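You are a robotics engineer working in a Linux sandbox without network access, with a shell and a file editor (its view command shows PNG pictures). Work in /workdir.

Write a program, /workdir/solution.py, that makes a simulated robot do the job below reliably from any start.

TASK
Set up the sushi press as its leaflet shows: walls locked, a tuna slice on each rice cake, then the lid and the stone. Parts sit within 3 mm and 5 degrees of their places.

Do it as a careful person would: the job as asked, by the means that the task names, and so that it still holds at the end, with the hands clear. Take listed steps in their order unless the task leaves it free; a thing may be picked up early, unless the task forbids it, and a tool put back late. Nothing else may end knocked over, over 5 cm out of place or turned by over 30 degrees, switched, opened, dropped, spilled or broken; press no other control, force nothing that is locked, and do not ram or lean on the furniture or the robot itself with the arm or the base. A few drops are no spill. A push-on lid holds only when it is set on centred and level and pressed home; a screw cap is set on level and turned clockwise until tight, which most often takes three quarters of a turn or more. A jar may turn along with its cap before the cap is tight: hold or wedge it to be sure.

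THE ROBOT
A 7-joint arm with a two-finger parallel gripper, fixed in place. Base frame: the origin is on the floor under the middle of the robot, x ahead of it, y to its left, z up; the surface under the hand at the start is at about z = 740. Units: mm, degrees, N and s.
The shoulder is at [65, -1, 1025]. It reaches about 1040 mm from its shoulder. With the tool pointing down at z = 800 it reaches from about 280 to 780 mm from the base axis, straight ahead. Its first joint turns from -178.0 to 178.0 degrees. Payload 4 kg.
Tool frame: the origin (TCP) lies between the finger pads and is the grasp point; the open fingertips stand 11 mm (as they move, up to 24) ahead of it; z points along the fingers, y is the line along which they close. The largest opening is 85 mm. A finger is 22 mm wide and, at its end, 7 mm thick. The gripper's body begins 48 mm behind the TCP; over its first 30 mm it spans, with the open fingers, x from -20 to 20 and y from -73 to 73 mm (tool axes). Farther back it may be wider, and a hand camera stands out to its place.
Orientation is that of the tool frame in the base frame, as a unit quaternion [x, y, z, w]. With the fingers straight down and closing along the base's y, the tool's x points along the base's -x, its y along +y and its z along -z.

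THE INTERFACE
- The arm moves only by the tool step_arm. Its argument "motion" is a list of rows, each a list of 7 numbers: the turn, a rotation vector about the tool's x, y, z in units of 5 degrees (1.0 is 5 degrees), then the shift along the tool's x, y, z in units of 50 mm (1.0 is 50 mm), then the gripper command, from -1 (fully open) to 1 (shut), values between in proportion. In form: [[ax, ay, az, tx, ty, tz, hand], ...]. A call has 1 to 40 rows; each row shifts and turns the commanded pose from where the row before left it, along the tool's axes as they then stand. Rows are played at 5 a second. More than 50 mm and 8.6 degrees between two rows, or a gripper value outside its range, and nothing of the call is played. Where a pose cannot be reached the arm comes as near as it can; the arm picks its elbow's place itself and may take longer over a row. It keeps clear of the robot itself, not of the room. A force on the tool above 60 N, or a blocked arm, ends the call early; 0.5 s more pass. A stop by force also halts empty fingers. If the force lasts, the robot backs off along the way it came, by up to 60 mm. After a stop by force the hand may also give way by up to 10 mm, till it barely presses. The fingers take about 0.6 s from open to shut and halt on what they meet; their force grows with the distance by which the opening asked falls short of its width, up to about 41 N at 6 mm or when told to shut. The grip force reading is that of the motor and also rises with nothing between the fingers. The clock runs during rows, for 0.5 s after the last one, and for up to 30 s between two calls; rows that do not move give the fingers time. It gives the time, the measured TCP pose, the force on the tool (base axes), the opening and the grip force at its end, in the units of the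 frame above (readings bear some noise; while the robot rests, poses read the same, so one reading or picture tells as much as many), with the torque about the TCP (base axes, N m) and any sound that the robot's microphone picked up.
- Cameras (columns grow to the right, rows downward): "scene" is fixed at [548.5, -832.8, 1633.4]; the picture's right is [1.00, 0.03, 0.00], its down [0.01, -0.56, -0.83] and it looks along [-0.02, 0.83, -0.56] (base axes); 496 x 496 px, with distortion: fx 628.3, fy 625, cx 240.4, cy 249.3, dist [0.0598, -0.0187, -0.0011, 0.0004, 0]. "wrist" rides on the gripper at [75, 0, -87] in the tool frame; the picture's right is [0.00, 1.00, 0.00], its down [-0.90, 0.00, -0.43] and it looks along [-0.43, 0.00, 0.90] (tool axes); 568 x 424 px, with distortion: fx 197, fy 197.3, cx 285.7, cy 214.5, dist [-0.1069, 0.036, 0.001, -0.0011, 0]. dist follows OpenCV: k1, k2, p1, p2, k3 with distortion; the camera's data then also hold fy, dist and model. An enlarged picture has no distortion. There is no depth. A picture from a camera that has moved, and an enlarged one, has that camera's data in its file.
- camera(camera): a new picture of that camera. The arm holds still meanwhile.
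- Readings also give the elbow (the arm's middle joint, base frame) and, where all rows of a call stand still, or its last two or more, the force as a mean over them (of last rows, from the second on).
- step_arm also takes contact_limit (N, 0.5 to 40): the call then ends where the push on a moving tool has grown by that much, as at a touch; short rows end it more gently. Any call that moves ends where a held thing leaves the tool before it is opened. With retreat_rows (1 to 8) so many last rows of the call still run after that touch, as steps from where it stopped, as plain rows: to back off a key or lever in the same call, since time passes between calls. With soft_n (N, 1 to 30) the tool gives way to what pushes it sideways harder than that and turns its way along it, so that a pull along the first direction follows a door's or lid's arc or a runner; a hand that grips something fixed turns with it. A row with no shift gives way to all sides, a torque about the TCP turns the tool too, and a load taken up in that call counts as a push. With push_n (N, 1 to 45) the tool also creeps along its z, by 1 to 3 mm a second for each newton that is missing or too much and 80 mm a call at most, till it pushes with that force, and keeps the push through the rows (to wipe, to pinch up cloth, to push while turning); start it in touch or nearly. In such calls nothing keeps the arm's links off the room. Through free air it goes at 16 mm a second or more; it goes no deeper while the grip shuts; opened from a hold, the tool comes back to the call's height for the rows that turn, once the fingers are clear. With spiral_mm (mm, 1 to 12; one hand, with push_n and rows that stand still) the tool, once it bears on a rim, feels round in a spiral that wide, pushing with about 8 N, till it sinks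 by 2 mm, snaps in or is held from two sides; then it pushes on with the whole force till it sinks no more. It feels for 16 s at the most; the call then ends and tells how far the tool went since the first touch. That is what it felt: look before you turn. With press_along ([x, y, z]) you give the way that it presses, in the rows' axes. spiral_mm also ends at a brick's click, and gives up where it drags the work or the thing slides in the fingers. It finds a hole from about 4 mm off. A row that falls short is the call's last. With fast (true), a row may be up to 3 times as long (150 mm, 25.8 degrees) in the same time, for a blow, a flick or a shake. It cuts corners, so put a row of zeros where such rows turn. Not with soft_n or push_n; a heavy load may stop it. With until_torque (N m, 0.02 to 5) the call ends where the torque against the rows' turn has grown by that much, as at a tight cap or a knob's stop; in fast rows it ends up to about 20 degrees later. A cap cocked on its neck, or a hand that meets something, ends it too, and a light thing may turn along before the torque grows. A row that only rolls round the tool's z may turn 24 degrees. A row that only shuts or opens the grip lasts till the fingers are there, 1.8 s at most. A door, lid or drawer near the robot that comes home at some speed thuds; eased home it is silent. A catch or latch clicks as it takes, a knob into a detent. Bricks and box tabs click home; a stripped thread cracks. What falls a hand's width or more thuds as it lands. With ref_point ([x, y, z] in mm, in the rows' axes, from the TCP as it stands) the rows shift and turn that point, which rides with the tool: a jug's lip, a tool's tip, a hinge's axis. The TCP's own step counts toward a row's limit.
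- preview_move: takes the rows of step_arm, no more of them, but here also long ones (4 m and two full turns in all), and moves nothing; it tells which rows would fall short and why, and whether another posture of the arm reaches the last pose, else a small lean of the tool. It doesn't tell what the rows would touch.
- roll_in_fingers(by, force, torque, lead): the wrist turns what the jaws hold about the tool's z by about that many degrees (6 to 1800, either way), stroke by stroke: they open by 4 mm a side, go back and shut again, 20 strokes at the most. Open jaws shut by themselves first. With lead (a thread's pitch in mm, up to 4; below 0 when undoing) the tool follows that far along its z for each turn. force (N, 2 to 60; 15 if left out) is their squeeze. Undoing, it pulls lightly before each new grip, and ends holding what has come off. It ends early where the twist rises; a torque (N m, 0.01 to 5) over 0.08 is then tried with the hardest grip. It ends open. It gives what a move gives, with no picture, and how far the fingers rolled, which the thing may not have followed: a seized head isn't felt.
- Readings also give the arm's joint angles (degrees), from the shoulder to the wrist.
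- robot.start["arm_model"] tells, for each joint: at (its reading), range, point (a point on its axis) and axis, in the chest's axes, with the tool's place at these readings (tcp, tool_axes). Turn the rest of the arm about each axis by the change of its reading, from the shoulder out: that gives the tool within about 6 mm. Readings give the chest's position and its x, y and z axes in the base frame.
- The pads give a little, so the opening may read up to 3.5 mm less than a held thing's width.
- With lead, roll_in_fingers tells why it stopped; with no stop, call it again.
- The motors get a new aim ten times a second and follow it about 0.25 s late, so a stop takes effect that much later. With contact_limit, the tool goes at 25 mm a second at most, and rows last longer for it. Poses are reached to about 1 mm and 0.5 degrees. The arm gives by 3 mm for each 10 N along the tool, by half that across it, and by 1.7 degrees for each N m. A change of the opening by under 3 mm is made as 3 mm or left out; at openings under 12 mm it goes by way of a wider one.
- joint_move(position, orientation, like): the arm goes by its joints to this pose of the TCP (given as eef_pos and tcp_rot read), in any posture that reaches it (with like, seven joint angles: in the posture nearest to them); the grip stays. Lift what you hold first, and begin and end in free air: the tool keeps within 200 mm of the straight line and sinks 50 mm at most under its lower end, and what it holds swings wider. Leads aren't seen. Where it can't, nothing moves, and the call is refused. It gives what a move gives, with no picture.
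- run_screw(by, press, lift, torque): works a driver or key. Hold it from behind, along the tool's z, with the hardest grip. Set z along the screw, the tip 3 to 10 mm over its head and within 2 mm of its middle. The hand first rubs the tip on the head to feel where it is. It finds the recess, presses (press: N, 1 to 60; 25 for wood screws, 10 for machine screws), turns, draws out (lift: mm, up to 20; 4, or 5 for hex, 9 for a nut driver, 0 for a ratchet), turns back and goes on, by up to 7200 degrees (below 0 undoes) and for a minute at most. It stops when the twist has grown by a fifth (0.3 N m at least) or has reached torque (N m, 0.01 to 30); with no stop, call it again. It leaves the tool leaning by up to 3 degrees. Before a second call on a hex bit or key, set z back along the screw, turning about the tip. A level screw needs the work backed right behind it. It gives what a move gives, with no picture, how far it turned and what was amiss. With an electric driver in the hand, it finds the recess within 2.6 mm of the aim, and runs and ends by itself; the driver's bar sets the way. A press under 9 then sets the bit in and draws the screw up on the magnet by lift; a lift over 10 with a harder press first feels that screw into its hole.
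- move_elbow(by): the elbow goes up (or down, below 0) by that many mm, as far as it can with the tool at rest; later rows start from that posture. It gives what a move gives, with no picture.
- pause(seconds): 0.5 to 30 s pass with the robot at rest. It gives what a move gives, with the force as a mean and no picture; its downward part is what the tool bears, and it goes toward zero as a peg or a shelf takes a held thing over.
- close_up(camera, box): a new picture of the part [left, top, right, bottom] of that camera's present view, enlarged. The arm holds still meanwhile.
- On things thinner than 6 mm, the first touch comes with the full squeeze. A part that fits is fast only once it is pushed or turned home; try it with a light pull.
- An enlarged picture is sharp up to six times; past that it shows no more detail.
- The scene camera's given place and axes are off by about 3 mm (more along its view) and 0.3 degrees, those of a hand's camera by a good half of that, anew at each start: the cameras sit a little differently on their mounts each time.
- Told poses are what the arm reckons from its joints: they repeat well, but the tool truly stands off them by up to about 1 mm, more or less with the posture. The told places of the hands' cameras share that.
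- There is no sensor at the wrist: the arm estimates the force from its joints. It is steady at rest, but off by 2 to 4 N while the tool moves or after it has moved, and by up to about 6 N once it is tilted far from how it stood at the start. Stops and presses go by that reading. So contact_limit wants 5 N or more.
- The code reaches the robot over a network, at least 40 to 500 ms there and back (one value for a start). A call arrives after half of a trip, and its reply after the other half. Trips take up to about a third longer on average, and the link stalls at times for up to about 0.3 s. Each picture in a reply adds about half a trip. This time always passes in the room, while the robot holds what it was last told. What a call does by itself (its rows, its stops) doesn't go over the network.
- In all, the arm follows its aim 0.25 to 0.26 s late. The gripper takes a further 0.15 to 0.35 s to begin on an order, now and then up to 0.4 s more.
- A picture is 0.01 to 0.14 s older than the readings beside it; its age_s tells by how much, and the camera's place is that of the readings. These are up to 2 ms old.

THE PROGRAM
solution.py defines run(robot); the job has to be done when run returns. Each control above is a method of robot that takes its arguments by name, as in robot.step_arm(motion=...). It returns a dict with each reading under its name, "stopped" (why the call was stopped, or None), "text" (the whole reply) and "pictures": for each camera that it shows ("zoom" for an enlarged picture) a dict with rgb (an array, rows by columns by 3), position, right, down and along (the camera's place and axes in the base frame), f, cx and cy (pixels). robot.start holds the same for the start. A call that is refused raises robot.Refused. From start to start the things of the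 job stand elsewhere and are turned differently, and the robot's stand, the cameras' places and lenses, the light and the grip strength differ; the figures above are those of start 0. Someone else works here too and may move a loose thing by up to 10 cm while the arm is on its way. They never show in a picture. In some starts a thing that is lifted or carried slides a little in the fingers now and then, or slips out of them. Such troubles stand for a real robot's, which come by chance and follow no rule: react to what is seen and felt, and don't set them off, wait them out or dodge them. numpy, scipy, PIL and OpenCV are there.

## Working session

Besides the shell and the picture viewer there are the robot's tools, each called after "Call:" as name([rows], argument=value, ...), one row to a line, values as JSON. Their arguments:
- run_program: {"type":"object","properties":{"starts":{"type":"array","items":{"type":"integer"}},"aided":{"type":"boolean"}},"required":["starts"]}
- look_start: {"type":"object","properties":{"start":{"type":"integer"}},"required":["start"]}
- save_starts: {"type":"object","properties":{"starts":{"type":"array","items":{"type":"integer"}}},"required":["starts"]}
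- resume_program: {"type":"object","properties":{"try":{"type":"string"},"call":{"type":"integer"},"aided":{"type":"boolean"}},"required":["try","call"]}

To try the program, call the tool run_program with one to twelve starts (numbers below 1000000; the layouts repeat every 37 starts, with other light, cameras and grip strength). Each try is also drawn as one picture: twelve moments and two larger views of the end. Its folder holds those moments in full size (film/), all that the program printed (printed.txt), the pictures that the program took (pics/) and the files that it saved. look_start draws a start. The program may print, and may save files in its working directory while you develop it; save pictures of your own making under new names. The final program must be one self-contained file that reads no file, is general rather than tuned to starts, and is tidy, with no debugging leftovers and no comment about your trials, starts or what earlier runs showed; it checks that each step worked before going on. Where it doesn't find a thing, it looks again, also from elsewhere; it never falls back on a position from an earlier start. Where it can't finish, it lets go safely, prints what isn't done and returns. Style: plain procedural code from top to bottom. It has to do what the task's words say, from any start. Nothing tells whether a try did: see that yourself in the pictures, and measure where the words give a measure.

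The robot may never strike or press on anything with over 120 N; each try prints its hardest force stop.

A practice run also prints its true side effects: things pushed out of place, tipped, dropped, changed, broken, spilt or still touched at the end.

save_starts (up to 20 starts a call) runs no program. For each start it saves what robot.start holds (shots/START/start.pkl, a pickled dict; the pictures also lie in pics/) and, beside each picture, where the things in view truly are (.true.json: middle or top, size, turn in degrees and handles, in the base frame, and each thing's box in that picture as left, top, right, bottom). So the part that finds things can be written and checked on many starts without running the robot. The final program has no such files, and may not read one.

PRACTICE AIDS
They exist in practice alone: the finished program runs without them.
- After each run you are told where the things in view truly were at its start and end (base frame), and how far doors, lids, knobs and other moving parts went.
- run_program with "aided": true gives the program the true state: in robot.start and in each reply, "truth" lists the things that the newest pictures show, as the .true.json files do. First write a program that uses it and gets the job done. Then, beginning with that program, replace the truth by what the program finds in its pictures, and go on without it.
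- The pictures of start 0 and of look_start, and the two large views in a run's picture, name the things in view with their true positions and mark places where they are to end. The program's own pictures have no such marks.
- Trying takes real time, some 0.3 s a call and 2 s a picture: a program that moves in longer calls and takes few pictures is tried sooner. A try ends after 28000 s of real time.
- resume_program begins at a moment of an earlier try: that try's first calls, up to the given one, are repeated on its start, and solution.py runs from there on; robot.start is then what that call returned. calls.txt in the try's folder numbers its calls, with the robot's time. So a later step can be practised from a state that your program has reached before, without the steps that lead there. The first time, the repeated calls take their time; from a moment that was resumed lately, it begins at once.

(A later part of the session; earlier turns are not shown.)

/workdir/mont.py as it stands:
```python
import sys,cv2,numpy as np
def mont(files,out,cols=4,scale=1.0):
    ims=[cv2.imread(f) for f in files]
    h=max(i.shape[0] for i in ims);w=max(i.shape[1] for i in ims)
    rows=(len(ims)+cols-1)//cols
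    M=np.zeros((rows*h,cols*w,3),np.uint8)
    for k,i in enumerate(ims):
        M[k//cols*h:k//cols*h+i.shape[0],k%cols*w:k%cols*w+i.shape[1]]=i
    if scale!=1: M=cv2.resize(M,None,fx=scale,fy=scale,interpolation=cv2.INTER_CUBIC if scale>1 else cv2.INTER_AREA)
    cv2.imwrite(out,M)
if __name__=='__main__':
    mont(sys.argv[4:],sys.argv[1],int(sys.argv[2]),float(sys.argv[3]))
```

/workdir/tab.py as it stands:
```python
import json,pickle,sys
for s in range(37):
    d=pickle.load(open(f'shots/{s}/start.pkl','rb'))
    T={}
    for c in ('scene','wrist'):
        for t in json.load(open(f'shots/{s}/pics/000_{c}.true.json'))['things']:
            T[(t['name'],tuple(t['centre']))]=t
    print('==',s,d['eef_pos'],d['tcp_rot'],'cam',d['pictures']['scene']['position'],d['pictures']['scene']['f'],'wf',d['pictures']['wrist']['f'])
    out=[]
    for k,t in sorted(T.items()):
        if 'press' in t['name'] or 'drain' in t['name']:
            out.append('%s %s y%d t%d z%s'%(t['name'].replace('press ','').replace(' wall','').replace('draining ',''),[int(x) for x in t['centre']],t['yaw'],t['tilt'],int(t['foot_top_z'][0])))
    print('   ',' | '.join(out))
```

View /workdir/pics/m1.png

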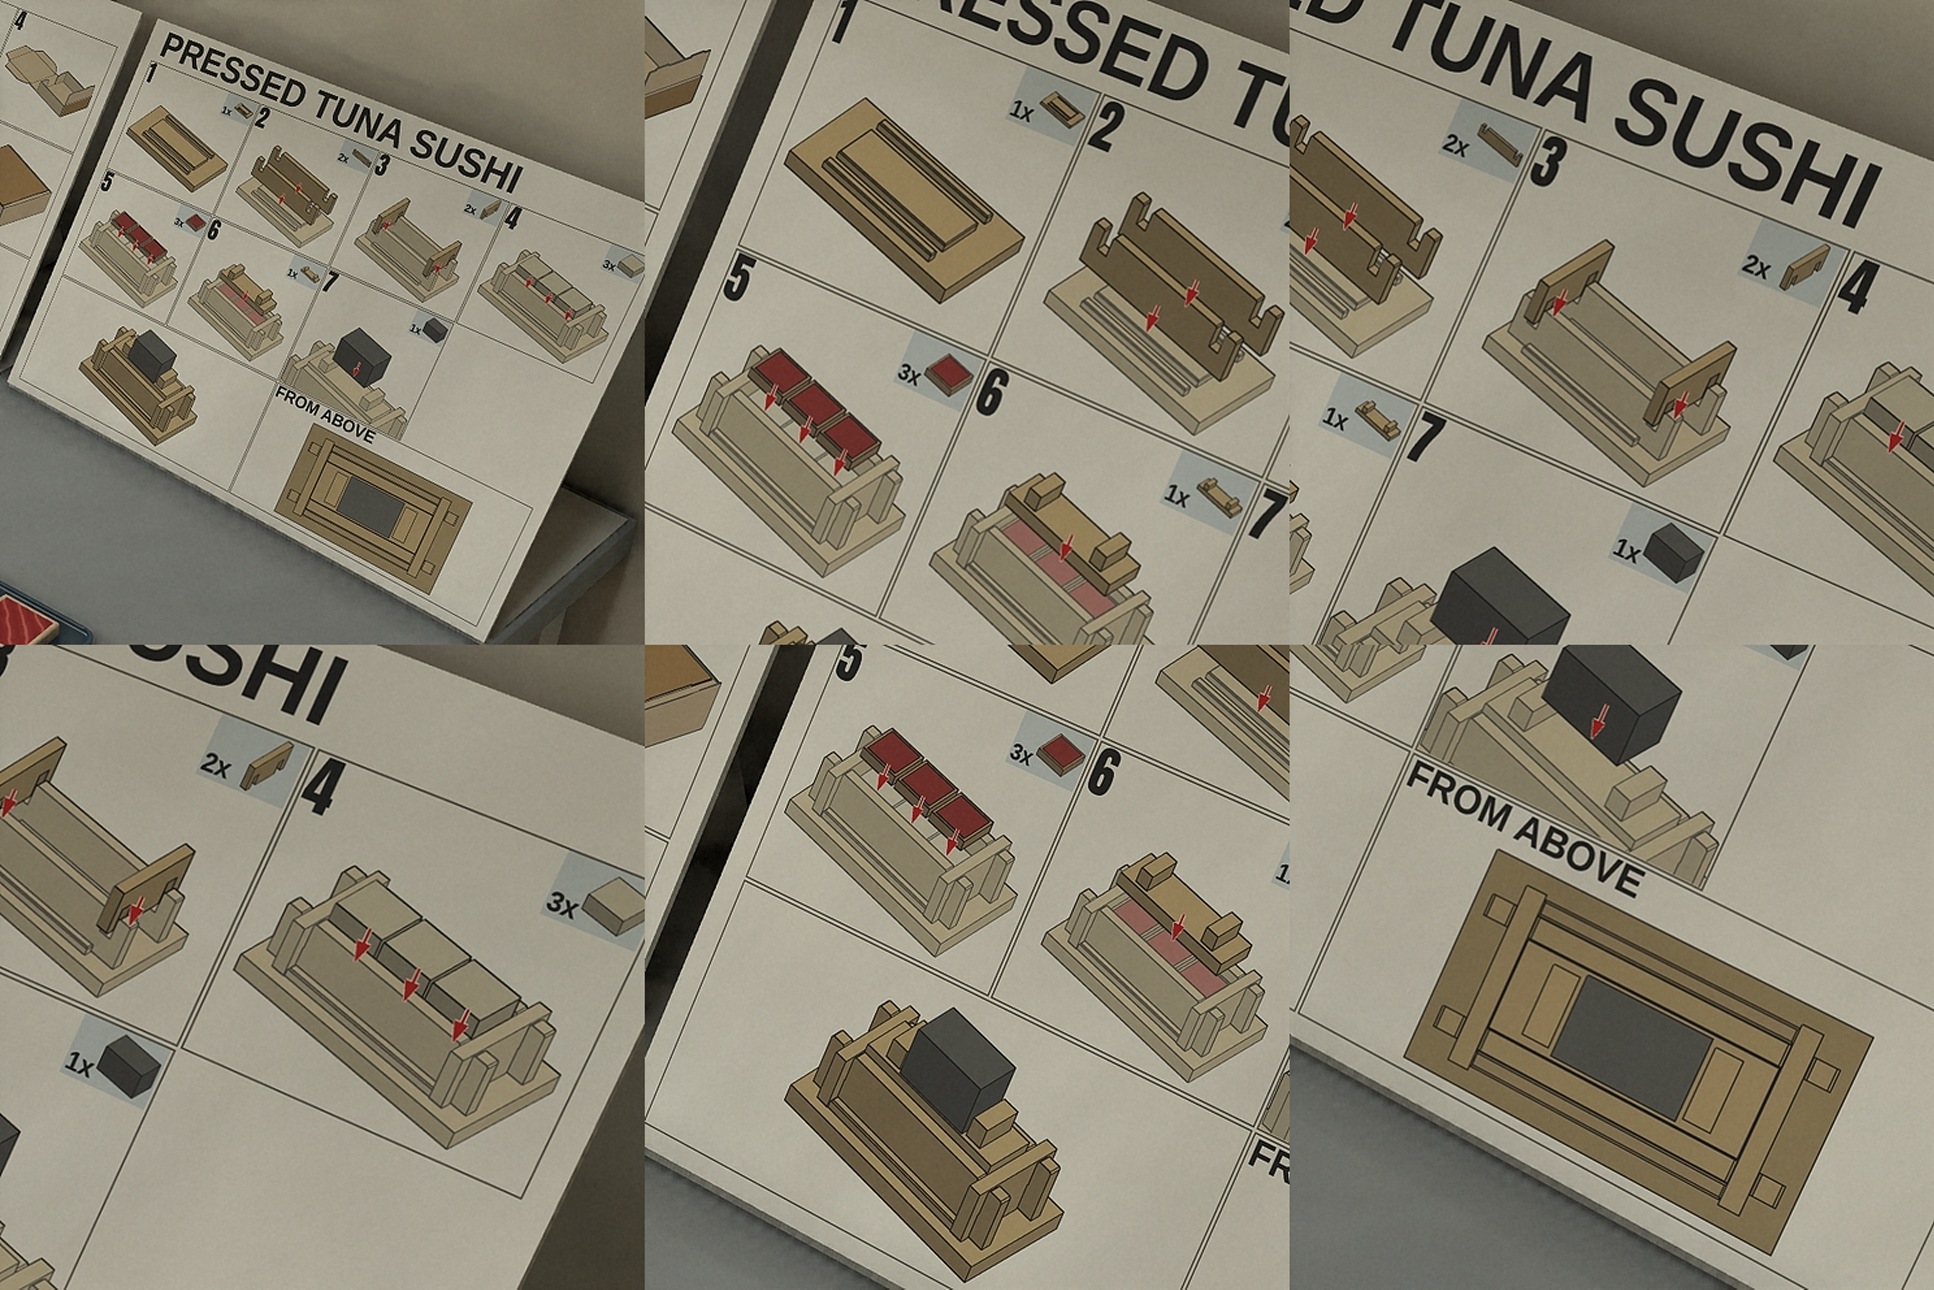

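View /workdir/pics/m2.png

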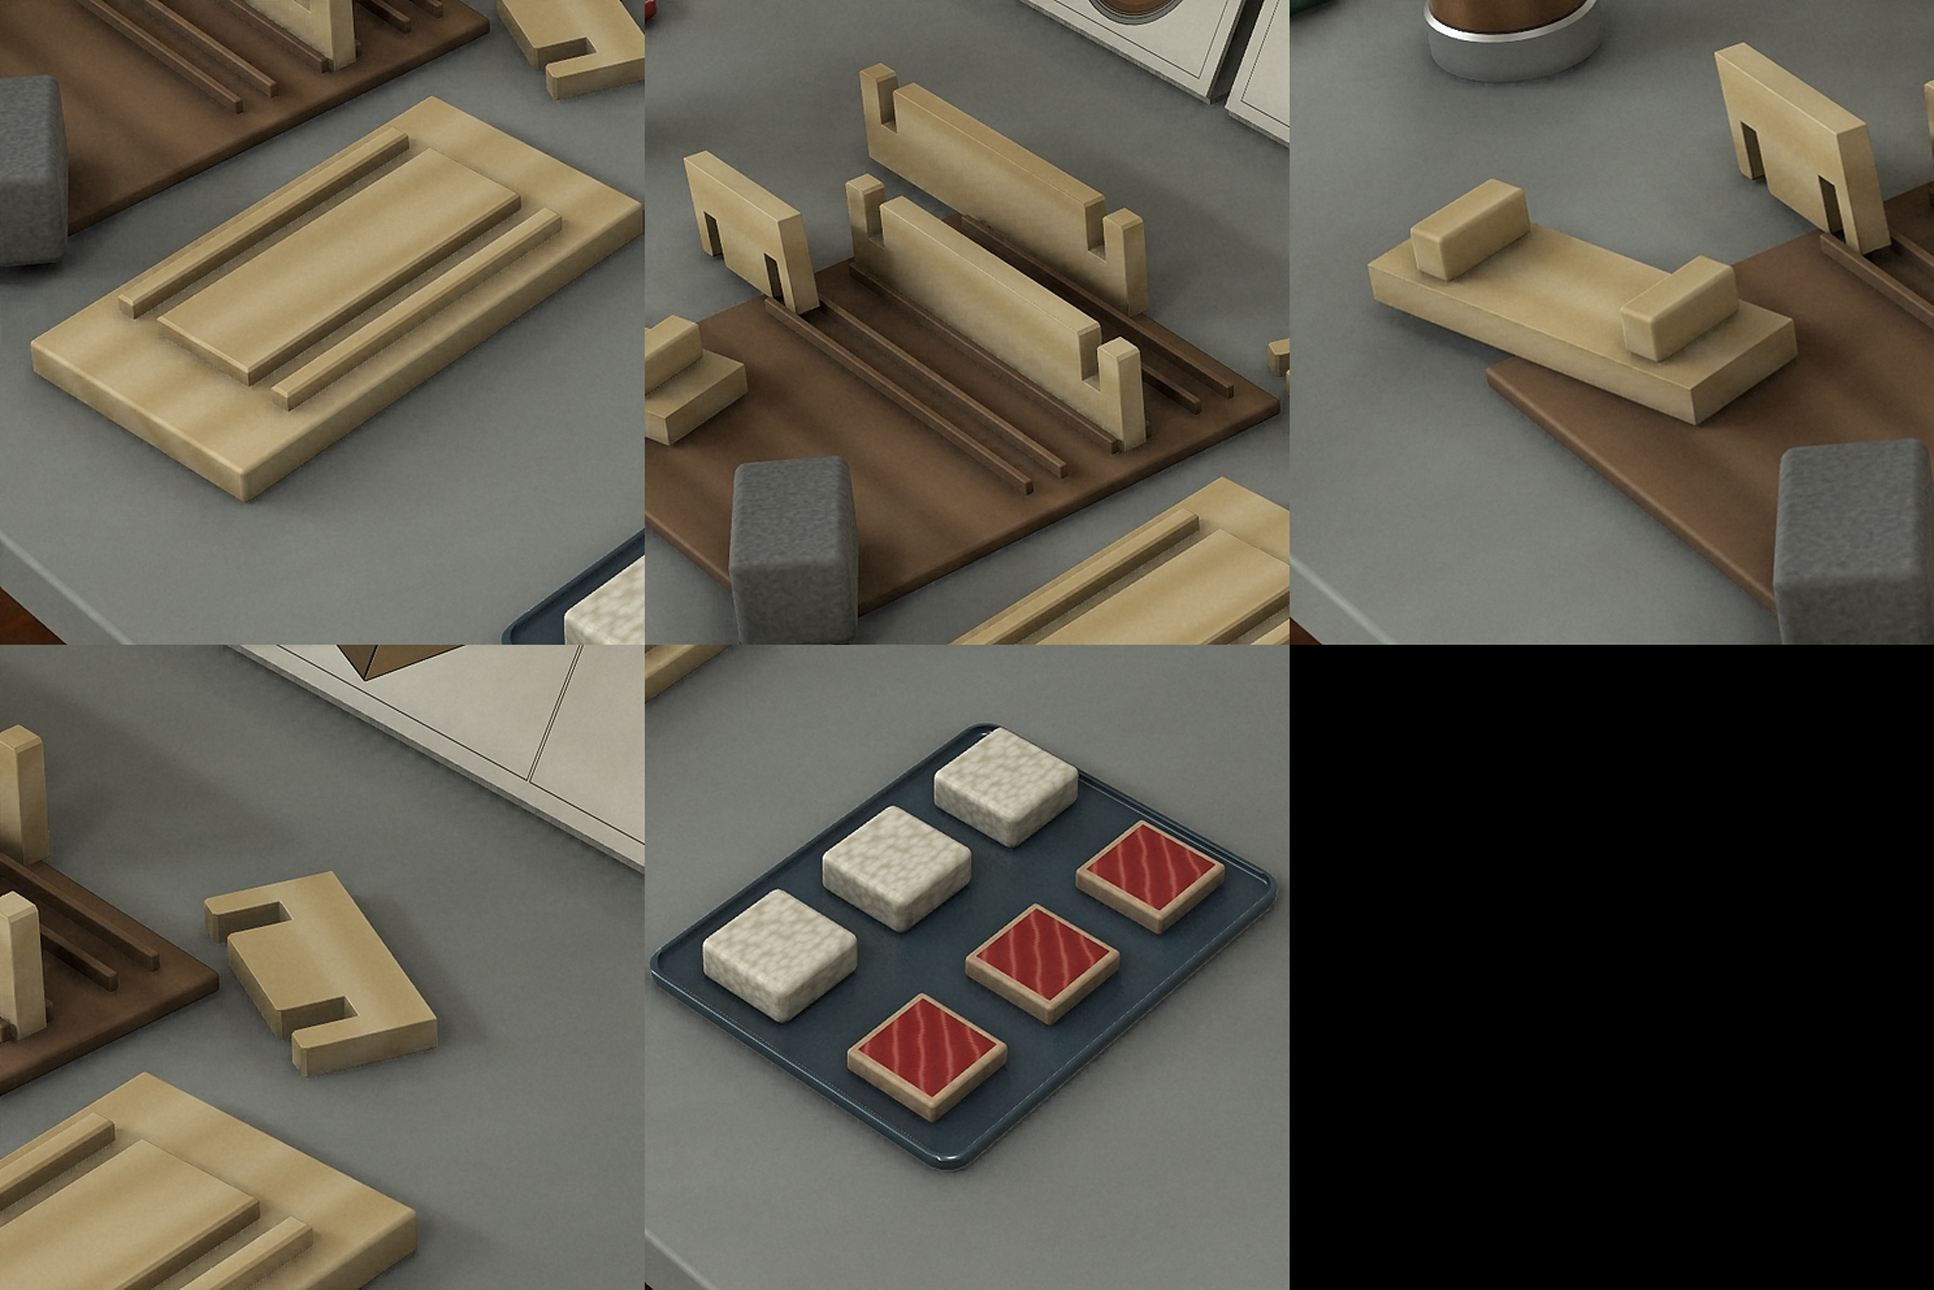

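View /workdir/runs/003_start0/film.png

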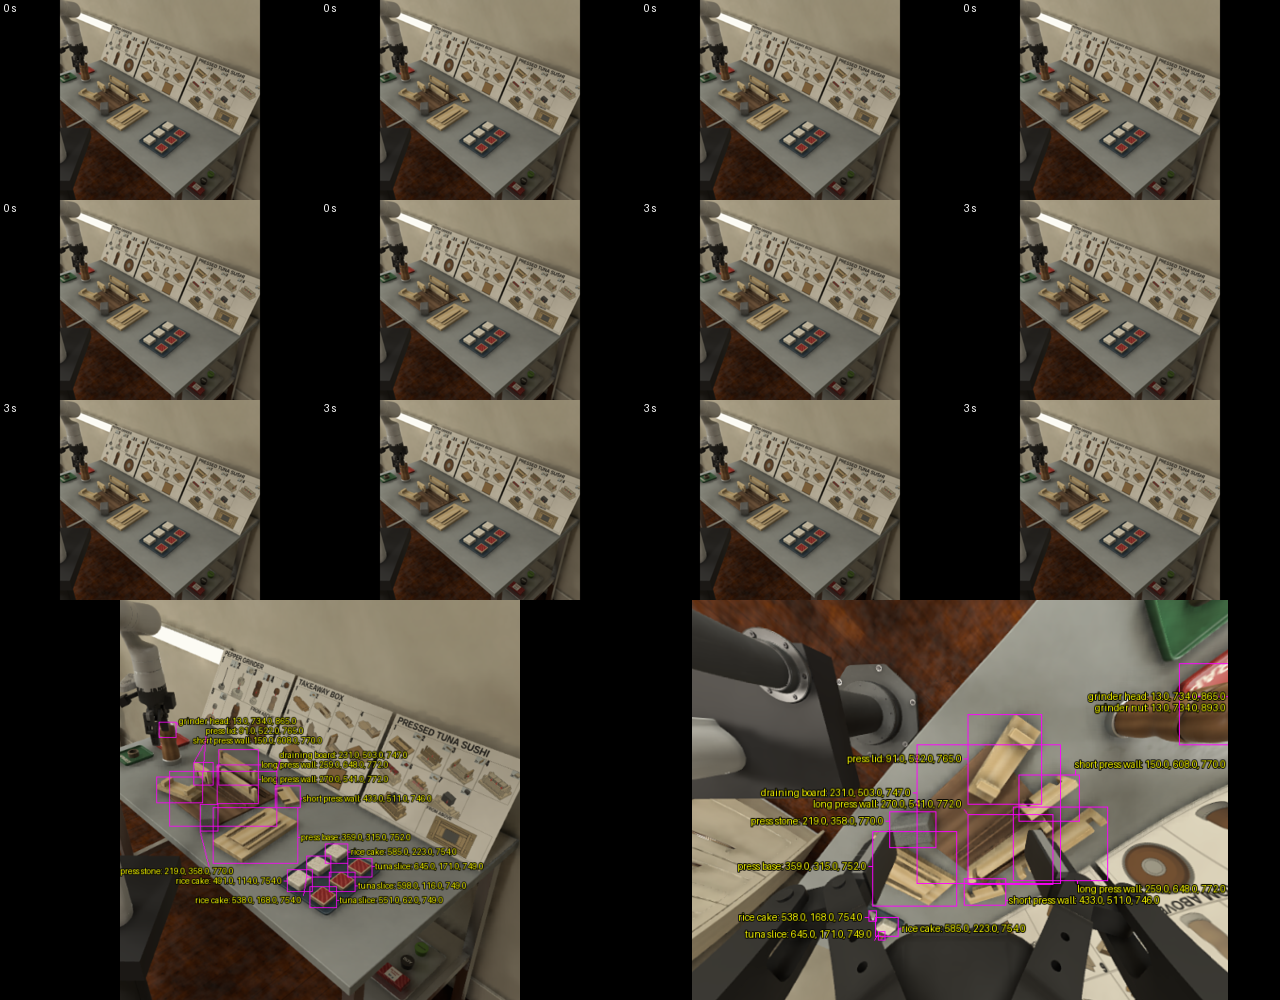

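```bash
cd /workdir
cat > solution.py <<'E'
import numpy as np, cv2, time, pickle, os
from scipy.spatial.transform import Rotation as Rot
def down(yaw):
    return Rot.from_euler('z',yaw,degrees=True).as_matrix()@np.diag([-1.,1,-1])
def run(robot):
    S={'r':robot.start,'h':-1}
    print(os.getcwd(), os.cpu_count(), dir(robot))
    print(robot.start.get('truth'))
    def pose():
        return np.array(S['r']['eef_pos']),Rot.from_quat(S['r']['tcp_rot']).as_matrix()
    def goto(p,R,**k):
        p0,R0=pose()
        rv=Rot.from_matrix(R0.T@R).as_rotvec()
        n=int(max(1,np.ceil(np.linalg.norm(p-p0)/40),np.ceil(np.degrees(np.linalg.norm(rv))/8)))
        rows=[];Rc=R0
        for i in range(n):
            rows.append([*(np.degrees(rv)/n/5),*(Rc.T@(p-p0)/n/50),S['h']])
            Rc=Rc@Rot.from_rotvec(rv/n).as_matrix()
        t=time.time()
        S['r']=robot.step_arm(motion=[[float(x) for x in r] for r in rows],**k)
        p1,R1=pose()
        print('goto',n,'err',(p1-p).round(2),np.degrees(Rot.from_matrix(R1@R.T).as_rotvec()).round(2),S['r']['stopped'],list(S['r']['pictures']),S['r']['joint angles'],S['r']['wrist_force'],'t',S['r']['time'],round(time.time()-t,2))
    def grip(w):
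        S['h']=1-2*w/85
        S['r']=robot.step_arm(motion=[[0,0,0,0,0,0,S['h']]])
        print('grip',w,S['r']['gripper_width'],S['r']['finger_force'],S['r']['time'])
    def look(c,d,yaw,tilt=0):
        R=down(yaw)@Rot.from_euler('y',tilt,degrees=True).as_matrix()
        al=R@np.array([-.43,0,.903])
        p=np.array(c)-al*d-R@np.array([75,0,-87])
        goto(p,R);goto(p,R)
    log=[]
    def pic(box=None,cam='wrist'):
        t=time.time()
        r=robot.camera(camera=cam) if box is None else robot.close_up(camera=cam,box=box)
        print('pic',round(time.time()-t,2),r['time'],list(r))
        log.append(r)
    for yaw in (-40,50,140):
        look([359,315,760],260,yaw)
        pic();pic([170,130,400,300])
    print(S['r']['text'])
    look([359,315,760],260,50,25)
    pic();pic([170,130,400,300])
    goto(np.array([400,250,900.]),down(90))
    for w in (85,70,55,47,30,12,0):
        grip(w)
        pic()
        P=robot.start['pictures']['scene']
        q=pose()[0]+[0,0,30]-P['position']
        u=P['cx']+P['f']*(q@P['right'])/(q@P['along']);v=P['cy']+P['f']*(q@P['down'])/(q@P['along'])
        pic([int(u-50),int(v-50),int(u+50),int(v+50)],'scene')
    pickle.dump(log,open('log.pkl','wb'))
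E
```

```text
(no output)
```

Call:
run_program(starts=[0], aided=true)

```text
start 0: the program crashed; ended at 3 s after 3 calls; force stops 0; side effects: none; picture: runs/004_start0/film.png
truly, at the start (base frame, mm): press base middle [359.0, 315.0, 752.0], turned -129.0 degrees; long press wall middle [259.0, 648.0, 772.0], turned -45.0 degrees; short press wall middle [150.0, 608.0, 770.0], turned 128.0 degrees; long press wall middle [270.0, 541.0, 772.0], turned -46.0 degrees; short press wall middle [433.0, 511.0, 746.0], turned 114.0 degrees; rice cake middle [491.0, 114.0, 754.0], turned -41.0 degrees; tuna slice middle [551.0, 62.0, 749.0], turned -41.0 degrees; rice cake middle [538.0, 168.0, 754.0], turned -41.0 degrees; tuna slice middle [598.0, 116.0, 749.0], turned -41.0 degrees; rice cake middle [585.0, 223.0, 754.0], turned -41.0 degrees; tuna slice middle [645.0, 171.0, 749.0], turned -41.0 degrees; press lid middle [91.0, 522.0, 765.0], turned -30.0 degrees; press stone middle [219.0, 358.0, 770.0], turned 100.0 degrees; draining board middle [231.0, 503.0, 747.0], turned -46.0 degrees; grinder nut middle [13.0, 734.0, 893.0], turned -45.0 degrees; grinder head middle [13.0, 734.0, 865.0], turned -45.0 degrees
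truly, at the end (base frame, mm): press base middle [359.0, 315.0, 752.0], turned -129.0 degrees; long press wall middle [259.0, 648.0, 772.0], turned -45.0 degrees; short press wall middle [150.0, 608.0, 770.0], turned 128.0 degrees; long press wall middle [270.0, 541.0, 772.0], turned -46.0 degrees; short press wall middle [433.0, 511.0, 746.0], turned 114.0 degrees; rice cake middle [491.0, 114.0, 754.0], turned -41.0 degrees; tuna slice middle [551.0, 62.0, 749.0], turned -41.0 degrees; rice cake middle [538.0, 168.0, 754.0], turned -41.0 degrees; tuna slice middle [598.0, 116.0, 749.0], turned -41.0 degrees; rice cake middle [585.0, 223.0, 754.0], turned -41.0 degrees; tuna slice middle [645.0, 171.0, 749.0], turned -41.0 degrees; press lid middle [91.0, 522.0, 765.0], turned -30.0 degrees; press stone middle [219.0, 358.0, 770.0], turned 100.0 degrees; draining board middle [231.0, 503.0, 747.0], turned -46.0 degrees; sushi plate middle [568.0, 142.0, 744.0], turned -41.0 degrees; box leaflet middle [567.0, 694.0, 873.0], turned -45.0 degrees
], 'yaw': -46.0, 'tilt': 0, 'foot_top_z': [748.0, 796.0]}, {'name': 'short press wall', 'centre': [433.0, 511.0, 746.0], 'size': [100.0, 12.0, 48.0], 'yaw': 114.0, 'tilt': 90, 'foot_top_z': [740.0, 752.0]}, {'name': 'rice cake', 'centre': [491.0, 114.0, 754.0], 'size': [47.0, 47.0, 20.0], 'yaw': -41.0, 'tilt': 0, 'foot_top_z': [744.0, 764.0]}, {'name': 'tuna slice', 'centre': [551.0, 62.0, 749.0], 'size': [46.0, 46.0, 11.0], 'yaw': -41.0, 'tilt': 0, 'foot_top_z': [744.0, 755.0]}, {'name': 'rice cake', 'centre': [538.0, 168.0, 754.0], 'size': [47.0, 47.0, 20.0], 'yaw': -41.0, 'tilt': 0, 'foot_top_z': [744.0, 764.0]}, {'name': 'tuna slice', 'centre': [598.0, 116.0, 749.0], 'size': [46.0, 46.0, 11.0], 'yaw': -41.0, 'tilt': 0, 'foot_top_z':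 [744.0, 755.0]}, {'name': 'rice cake', 'centre': [585.0, 223.0, 754.0], 'size': [47.0, 47.0, 20.0], 'yaw': -41.0, 'tilt': 0, 'foot_top_z': [744.0, 764.0]}, {'name': 'tuna slice', 'centre': [645.0, 171.0, 749.0], 'size': [46.0, 46.0, 11.0], 'yaw': -41.0, 'tilt': 0, 'foot_top_z': [744.0, 755.0]}, {'name': 'press lid', 'centre': [91.0, 522.0, 765.0], 'size': [148.0, 50.0, 34.0], 'yaw': -30.0, 'tilt': 0, 'foot_top_z': [748.0, 782.0]}, {'name': 'press stone', 'centre': [219.0, 358.0, 770.0], 'size': [74.0, 46.0, 45.0], 'yaw': 100.0, 'tilt': 0, 'foot_top_z': [748.0, 793.0]}, {'name': 'draining board', 'centre': [231.0, 503.0, 747.0], 'size': [230.0, 250.0, 15.0], 'yaw': -46.0, 'tilt': 0, 'foot_top_z': [740.0, 755.0]}, {'name': 'grinder nut', 'centre': [13.0, 734.0, 893.0], 'size': [23.0, 23.0, 15.0], 'yaw': -45.0, 'tilt': 0, 'foot_top_z': [886.0, 901.0]}, {'name': 'grinder head', 'centre': [13.0, 734.0, 865.0], 'size': [56.0, 56.0, 41.0], 'yaw': -45.0, 'tilt': 0, 'foot_top_z': [845.0, 886.0]}]
goto 7 err [-0.31 -0.45 -0.88] [-0.25 -0.03 -0.13] None [] [57.9, 25.5, 9.3, 101.4, -4.8, 53.5, 93.3] [0.2, 0.9, 2.9] t 2.3 1.14
goto 1 err [0.29 0.35 1.12] [ 0.32 -0.12  0.01] None [] [57.6, 25.2, 9.1, 101.5, -5.0, 53.3, 93.7] [0.2, 1.3, 1.7] t 3.1 0.43
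Traceback (most recent call last):
  File "solution.py", line 40, in run
    pic();pic([170,130,400,300])
    ~~~^^
  File "solution.py", line 36, in pic
    print('pic',round(time.time()-t,2),r['time'],list(r))
                                       ~^^^^^^^^
KeyError: 'time'
```

```bash
cd /workdir; head -c 600 runs/004_start0/printed.txt; sed -i "s/,r\['time'\],list(r))/,list(r))/" solution.py
```

```text
/workdir/runs/004_start0 2 ['Refused', '__class__', '__copy__', '__deepcopy__', '__delattr__', '__dict__', '__dir__', '__doc__', '__eq__', '__firstlineno__', '__format__', '__ge__', '__getattr__', '__getattribute__', '__getstate__', '__gt__', '__hash__', '__init__', '__init_subclass__', '__le__', '__lt__', '__module__', '__ne__', '__new__', '__reduce__', '__reduce_ex__', '__repr__', '__setattr__', '__sizeof__', '__static_attributes__', '__str__', '__subclasshook__', '__weakref__', '_answer', '_n', 'start']
[{'name': 'press base', 'centre': [359.0, 315.0, 752.0], 'size': [220.0, 120.0, 24.0], '
```

Call:
run_program(starts=[0])

```text
start 0: the program ran to its end; ended at 29 s after 38 calls; force stops 0; side effects: none; picture: runs/005_start0/film.png
truly, at the start (base frame, mm): press base middle [359.0, 315.0, 752.0], turned -129.0 degrees; long press wall middle [259.0, 648.0, 772.0], turned -45.0 degrees; short press wall middle [150.0, 608.0, 770.0], turned 128.0 degrees; long press wall middle [270.0, 541.0, 772.0], turned -46.0 degrees; short press wall middle [433.0, 511.0, 746.0], turned 114.0 degrees; rice cake middle [491.0, 114.0, 754.0], turned -41.0 degrees; tuna slice middle [551.0, 62.0, 749.0], turned -41.0 degrees; rice cake middle [538.0, 168.0, 754.0], turned -41.0 degrees; tuna slice middle [598.0, 116.0, 749.0], turned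 -41.0 degrees; rice cake middle [585.0, 223.0, 754.0], turned -41.0 degrees; tuna slice middle [645.0, 171.0, 749.0], turned -41.0 degrees; press lid middle [91.0, 522.0, 765.0], turned -30.0 degrees; press stone middle [219.0, 358.0, 770.0], turned 100.0 degrees; draining board middle [231.0, 503.0, 747.0], turned -46.0 degrees; grinder nut middle [13.0, 734.0, 893.0], turned -45.0 degrees; grinder head middle [13.0, 734.0, 865.0], turned -45.0 degrees
truly, at the end (base frame, mm): press base middle [359.0, 315.0, 752.0], turned -129.0 degrees; long press wall middle [259.0, 648.0, 772.0], turned -45.0 degrees; short press wall middle [150.0, 608.0, 770.0], turned 128.0 degrees; long press wall middle [270.0, 541.0, 772.0], turned -46.0 degrees; short press wall middle [433.0, 511.0, 746.0], turned 114.0 degrees; rice cake middle [491.0, 114.0, 754.0], turned -41.0 degrees; tuna slice middle [551.0, 62.0, 749.0], turned -41.0 degrees; rice cake middle [538.0, 168.0, 754.0], turned -41.0 degrees; tuna slice middle [598.0, 116.0, 749.0], turned -41.0 degrees; rice cake middle [585.0, 223.0, 754.0], turned -41.0 degrees; tuna slice middle [645.0, 171.0, 749.0], turned -41.0 degrees; press lid middle [91.0, 522.0, 765.0], turned -30.0 degrees; press stone middle [219.0, 358.0, 770.0], turned 100.0 degrees; sushi plate middle [568.0, 142.0, 744.0], turned -41.0 degrees; draining board middle [231.0, 503.0, 747.0], turned -46.0 degrees
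20.59  -1.85  -0.58] [  0.11  -0.04 -31.04] None [] [6.9, 84.9, -119.2, 102.1, 77.9, 117.1, 175.7] [0.3, 1.1, 1.2] t 11.5 0.46
pic 0.79 ['stopped', 'text', 'taken', 'pictures']
pic 0.48 ['stopped', 'text', '2.34 times; it has an f, cx and cy of its own', 'pictures']
time: 11.5
eef_pos: [366.6, 289.5, 907.2]
tcp_rot: [0.814, -0.581, 0.0, -0.001]
wrist_force: [0.3, 1.1, 1.2]
ft_torque: [-0.02, 0.11, 0.02]
gripper_width: 85.1
finger_force: 0.1
joint angles: [6.9, 84.9, -119.2, 102.1, 77.9, 117.1, 175.7]
elbow: [477.1, 34.8, 1068.1]
out of reach, approached as far as the arm can: row 1 (row 1: joint 6, 7 at its end (1 is at the shoulder); short by 6.0 mm and 8.0 degrees)
joints allow a turn about the tool's z of: [360.0, 0.0]
chest position: [-0.1, 0.1, 1024.6]
chest axes: [[1.0, 0.0, 0.0], [0.0, 1.0, 0.0], [0.0, 0.0, 1.0]]
goto 8 err [0.09 0.21 0.71] [-0.2  -0.39 -0.24] None [] [20.7, 67.1, -76.6, 65.2, 50.0, 109.3, 144.8] [0.1, 1.0, 1.4] t 14.3 1.11
goto 1 err [ 0.29 -0.09 -0.69] [-0.15  0.15 -0.08] None [] [20.6, 67.4, -76.7, 65.0, 50.0, 109.4, 145.2] [0.3, 0.2, 1.5] t 15.2 0.41
pic 0.52 ['stopped', 'text', 'taken', 'pictures']
pic 0.45 ['stopped', 'text', '2.34 times; it has an f, cx and cy of its own', 'pictures']
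goto 6 err [-0.1  0.1 -0.1] [ 0.65 -0.    0.16] None [] [-8.0, 65.7, -95.8, 102.7, 65.1, 89.4, 174.3] [-0.4, -0.7, 1.6] t 17.5 0.94
grip 85 85.1 0.1 18.4
pic 0.53 ['stopped', 'text', 'taken', 'pictures']
pic 0.44 ['stopped', 'text', '4.94 times; it has an f, cx and cy of its own', 'pictures']
grip 70 70.4 0.0 20.1
pic 0.52 ['stopped', 'text', 'taken', 'pictures']
pic 0.43 ['stopped', 'text', '4.94 times; it has an f, cx and cy of its own', 'pictures']
grip 55 55.3 0.0 21.9
pic 0.47 ['stopped', 'text', 'taken', 'pictures']
pic 0.45 ['stopped', 'text', '4.94 times; it has an f, cx and cy of its own', 'pictures']
grip 47 47.2 0.1 23.6
pic 0.59 ['stopped', 'text', 'taken', 'pictures']
pic 0.44 ['stopped', 'text', '4.94 times; it has an f, cx and cy of its own', 'pictures']
grip 30 30.4 0.1 25.4
pic 0.49 ['stopped', 'text', 'taken', 'pictures']
pic 0.44 ['stopped', 'text', '4.94 times; it has an f, cx and cy of its own', 'pictures']
grip 12 12.4 0.1 27.1
pic 0.46 ['stopped', 'text', 'taken', 'pictures']
pic 0.43 ['stopped', 'text', '4.94 times; it has an f, cx and cy of its own', 'pictures']
grip 0 0.0 30.0 28.9
pic 0.62 ['stopped', 'text', 'taken', 'pictures']
pic 0.52 ['stopped', 'text', '4.94 times; it has an f, cx and cy of its own', 'pictures']
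```

```bash
cd /workdir; head -24 runs/005_start0/printed.txt | cut -c1-220 | tail -22; P=runs/005_start0/pics; ls $P | grep png | tr '\n' ' '; python3 mont.py pics/m1.png 4 0.87 $(ls $P/*.png | sed -n 3,10p); python3 mont.py pics/m2.png 4 0.87 $P/{009,010,015,016,019,020,021,022}*.png; cat $P/002*.json
```

```text
goto 7 err [-0.11 -0.05 -0.08] [ 0.08  0.22 -0.24] None [] [57.8, 25.5, 9.5, 101.3, -5.3, 53.7, 93.7] [-0.1, 0.5, 2.6] t 2.0 1.12
goto 1 err [-0.21 -0.05 -0.08] [0.   0.   0.38] None [] [57.9, 25.4, 9.4, 101.4, -5.0, 53.6, 94.0] [-0.2, 1.2, 2.4] t 2.9 0.43
pic 0.84 ['stopped', 'text', 'taken', 'pictures']
pic 0.46 ['stopped', 'text', '2.34 times; it has an f, cx and cy of its own', 'pictures']
goto 12 err [-0.15 -0.51  0.42] [ 0.19 -0.42 -0.2 ] None [] [33.5, 22.3, -16.8, 107.7, 8.4, 50.7, 175.4] [-0.5, 0.9, 0.1] t 6.4 1.53
goto 1 err [0.45 0.89 0.22] [-0.41  0.06 -0.2 ] None [] [33.7, 23.0, -16.7, 106.8, 8.4, 51.8, 175.3] [0.0, 1.4, 1.2] t 7.3 0.64
pic 0.51 ['stopped', 'text', 'taken', 'pictures']
pic 0.46 ['stopped', 'text', '2.34 times; it has an f, cx and cy of its own', 'pictures']
goto 12 err [-19.19  -1.95  -0.38] [ 2.600e-01  3.000e-02 -3.161e+01] None [] [6.8, 85.0, -119.3, 102.0, 78.0, 117.2, 175.4] [-0.2, 0.9, 1.1] t 10.6 1.44
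goto 4 err [-20.59  -1.85  -0.58] [  0.11  -0.04 -31.04] None [] [6.9, 84.9, -119.2, 102.1, 77.9, 117.1, 175.7] [0.3, 1.1, 1.2] t 11.5 0.46
pic 0.79 ['stopped', 'text', 'taken', 'pictures']
pic 0.48 ['stopped', 'text', '2.34 times; it has an f, cx and cy of its own', 'pictures']
time: 11.5
eef_pos: [366.6, 289.5, 907.2]
tcp_rot: [0.814, -0.581, 0.0, -0.001]
wrist_force: [0.3, 1.1, 1.2]
ft_torque: [-0.02, 0.11, 0.02]
gripper_width: 85.1
finger_force: 0.1
joint angles: [6.9, 84.9, -119.2, 102.1, 77.9, 117.1, 175.7]
elbow: [477.1, 34.8, 1068.1]
out of reach, approached as far as the arm can: row 1 (row 1: joint 6, 7 at its end (1 is at the shoulder); short by 6.0 mm and 8.0 degrees)
000_scene.png 000_wrist.png 003_wrist.png 004_zoom.png 008_wrist.png 009_zoom.png 013_wrist.png 014_zoom.png 017_wrist.png 018_zoom.png 022_wrist.png 023_zoom.png 025_wrist.png 026_zoom.png 028_wrist.png 029_zoom.png 032_wrist.png 033_zoom.png 035_wrist.png 036_zoom.png 038_wrist.png 039_zoom.png 042_wrist.png 043_zoom.png [ WARN:0@0.012] global loadsave.cpp:275 findDecoder imread_('runs/005_start0/pics/010*.png'): can't open/read file: check file path/integrity
[ WARN:0@0.012] global loadsave.cpp:275 findDecoder imread_('runs/005_start0/pics/015*.png'): can't open/read file: check file path/integrity
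[ WARN:0@0.012] global loadsave.cpp:275 findDecoder imread_('runs/005_start0/pics/016*.png'): can't open/read file: check file path/integrity
[ WARN:0@0.012] global loadsave.cpp:275 findDecoder imread_('runs/005_start0/pics/019*.png'): can't open/read file: check file path/integrity
[ WARN:0@0.012] global loadsave.cpp:275 findDecoder imread_('runs/005_start0/pics/020*.png'): can't open/read file: check file path/integrity
[ WARN:0@0.012] global loadsave.cpp:275 findDecoder imread_('runs/005_start0/pics/021*.png'): can't open/read file: check file path/integrity
Traceback (most recent call last):
  File "/workdir/mont.py", line 12, in <module>
    mont(sys.argv[4:],sys.argv[1],int(sys.argv[2]),float(sys.argv[3]))
    ~~~~^^^^^^^^^^^^^^^^^^^^^^^^^^^^^^^^^^^^^^^^^^^^^^^^^^^^^^^^^^^^^^
  File "/workdir/mont.py", line 4, in mont
    h=max(i.shape[0] for i in ims);w=max(i.shape[1] for i in ims)
  File "/workdir/mont.py", line 4, in <genexpr>
    h=max(i.shape[0] for i in ims);w=max(i.shape[1] for i in ims)
          ^^^^^^^
AttributeError: 'NoneType' object has no attribute 'shape'
cat: 'runs/005_start0/pics/002*.json': No such file or directory
```

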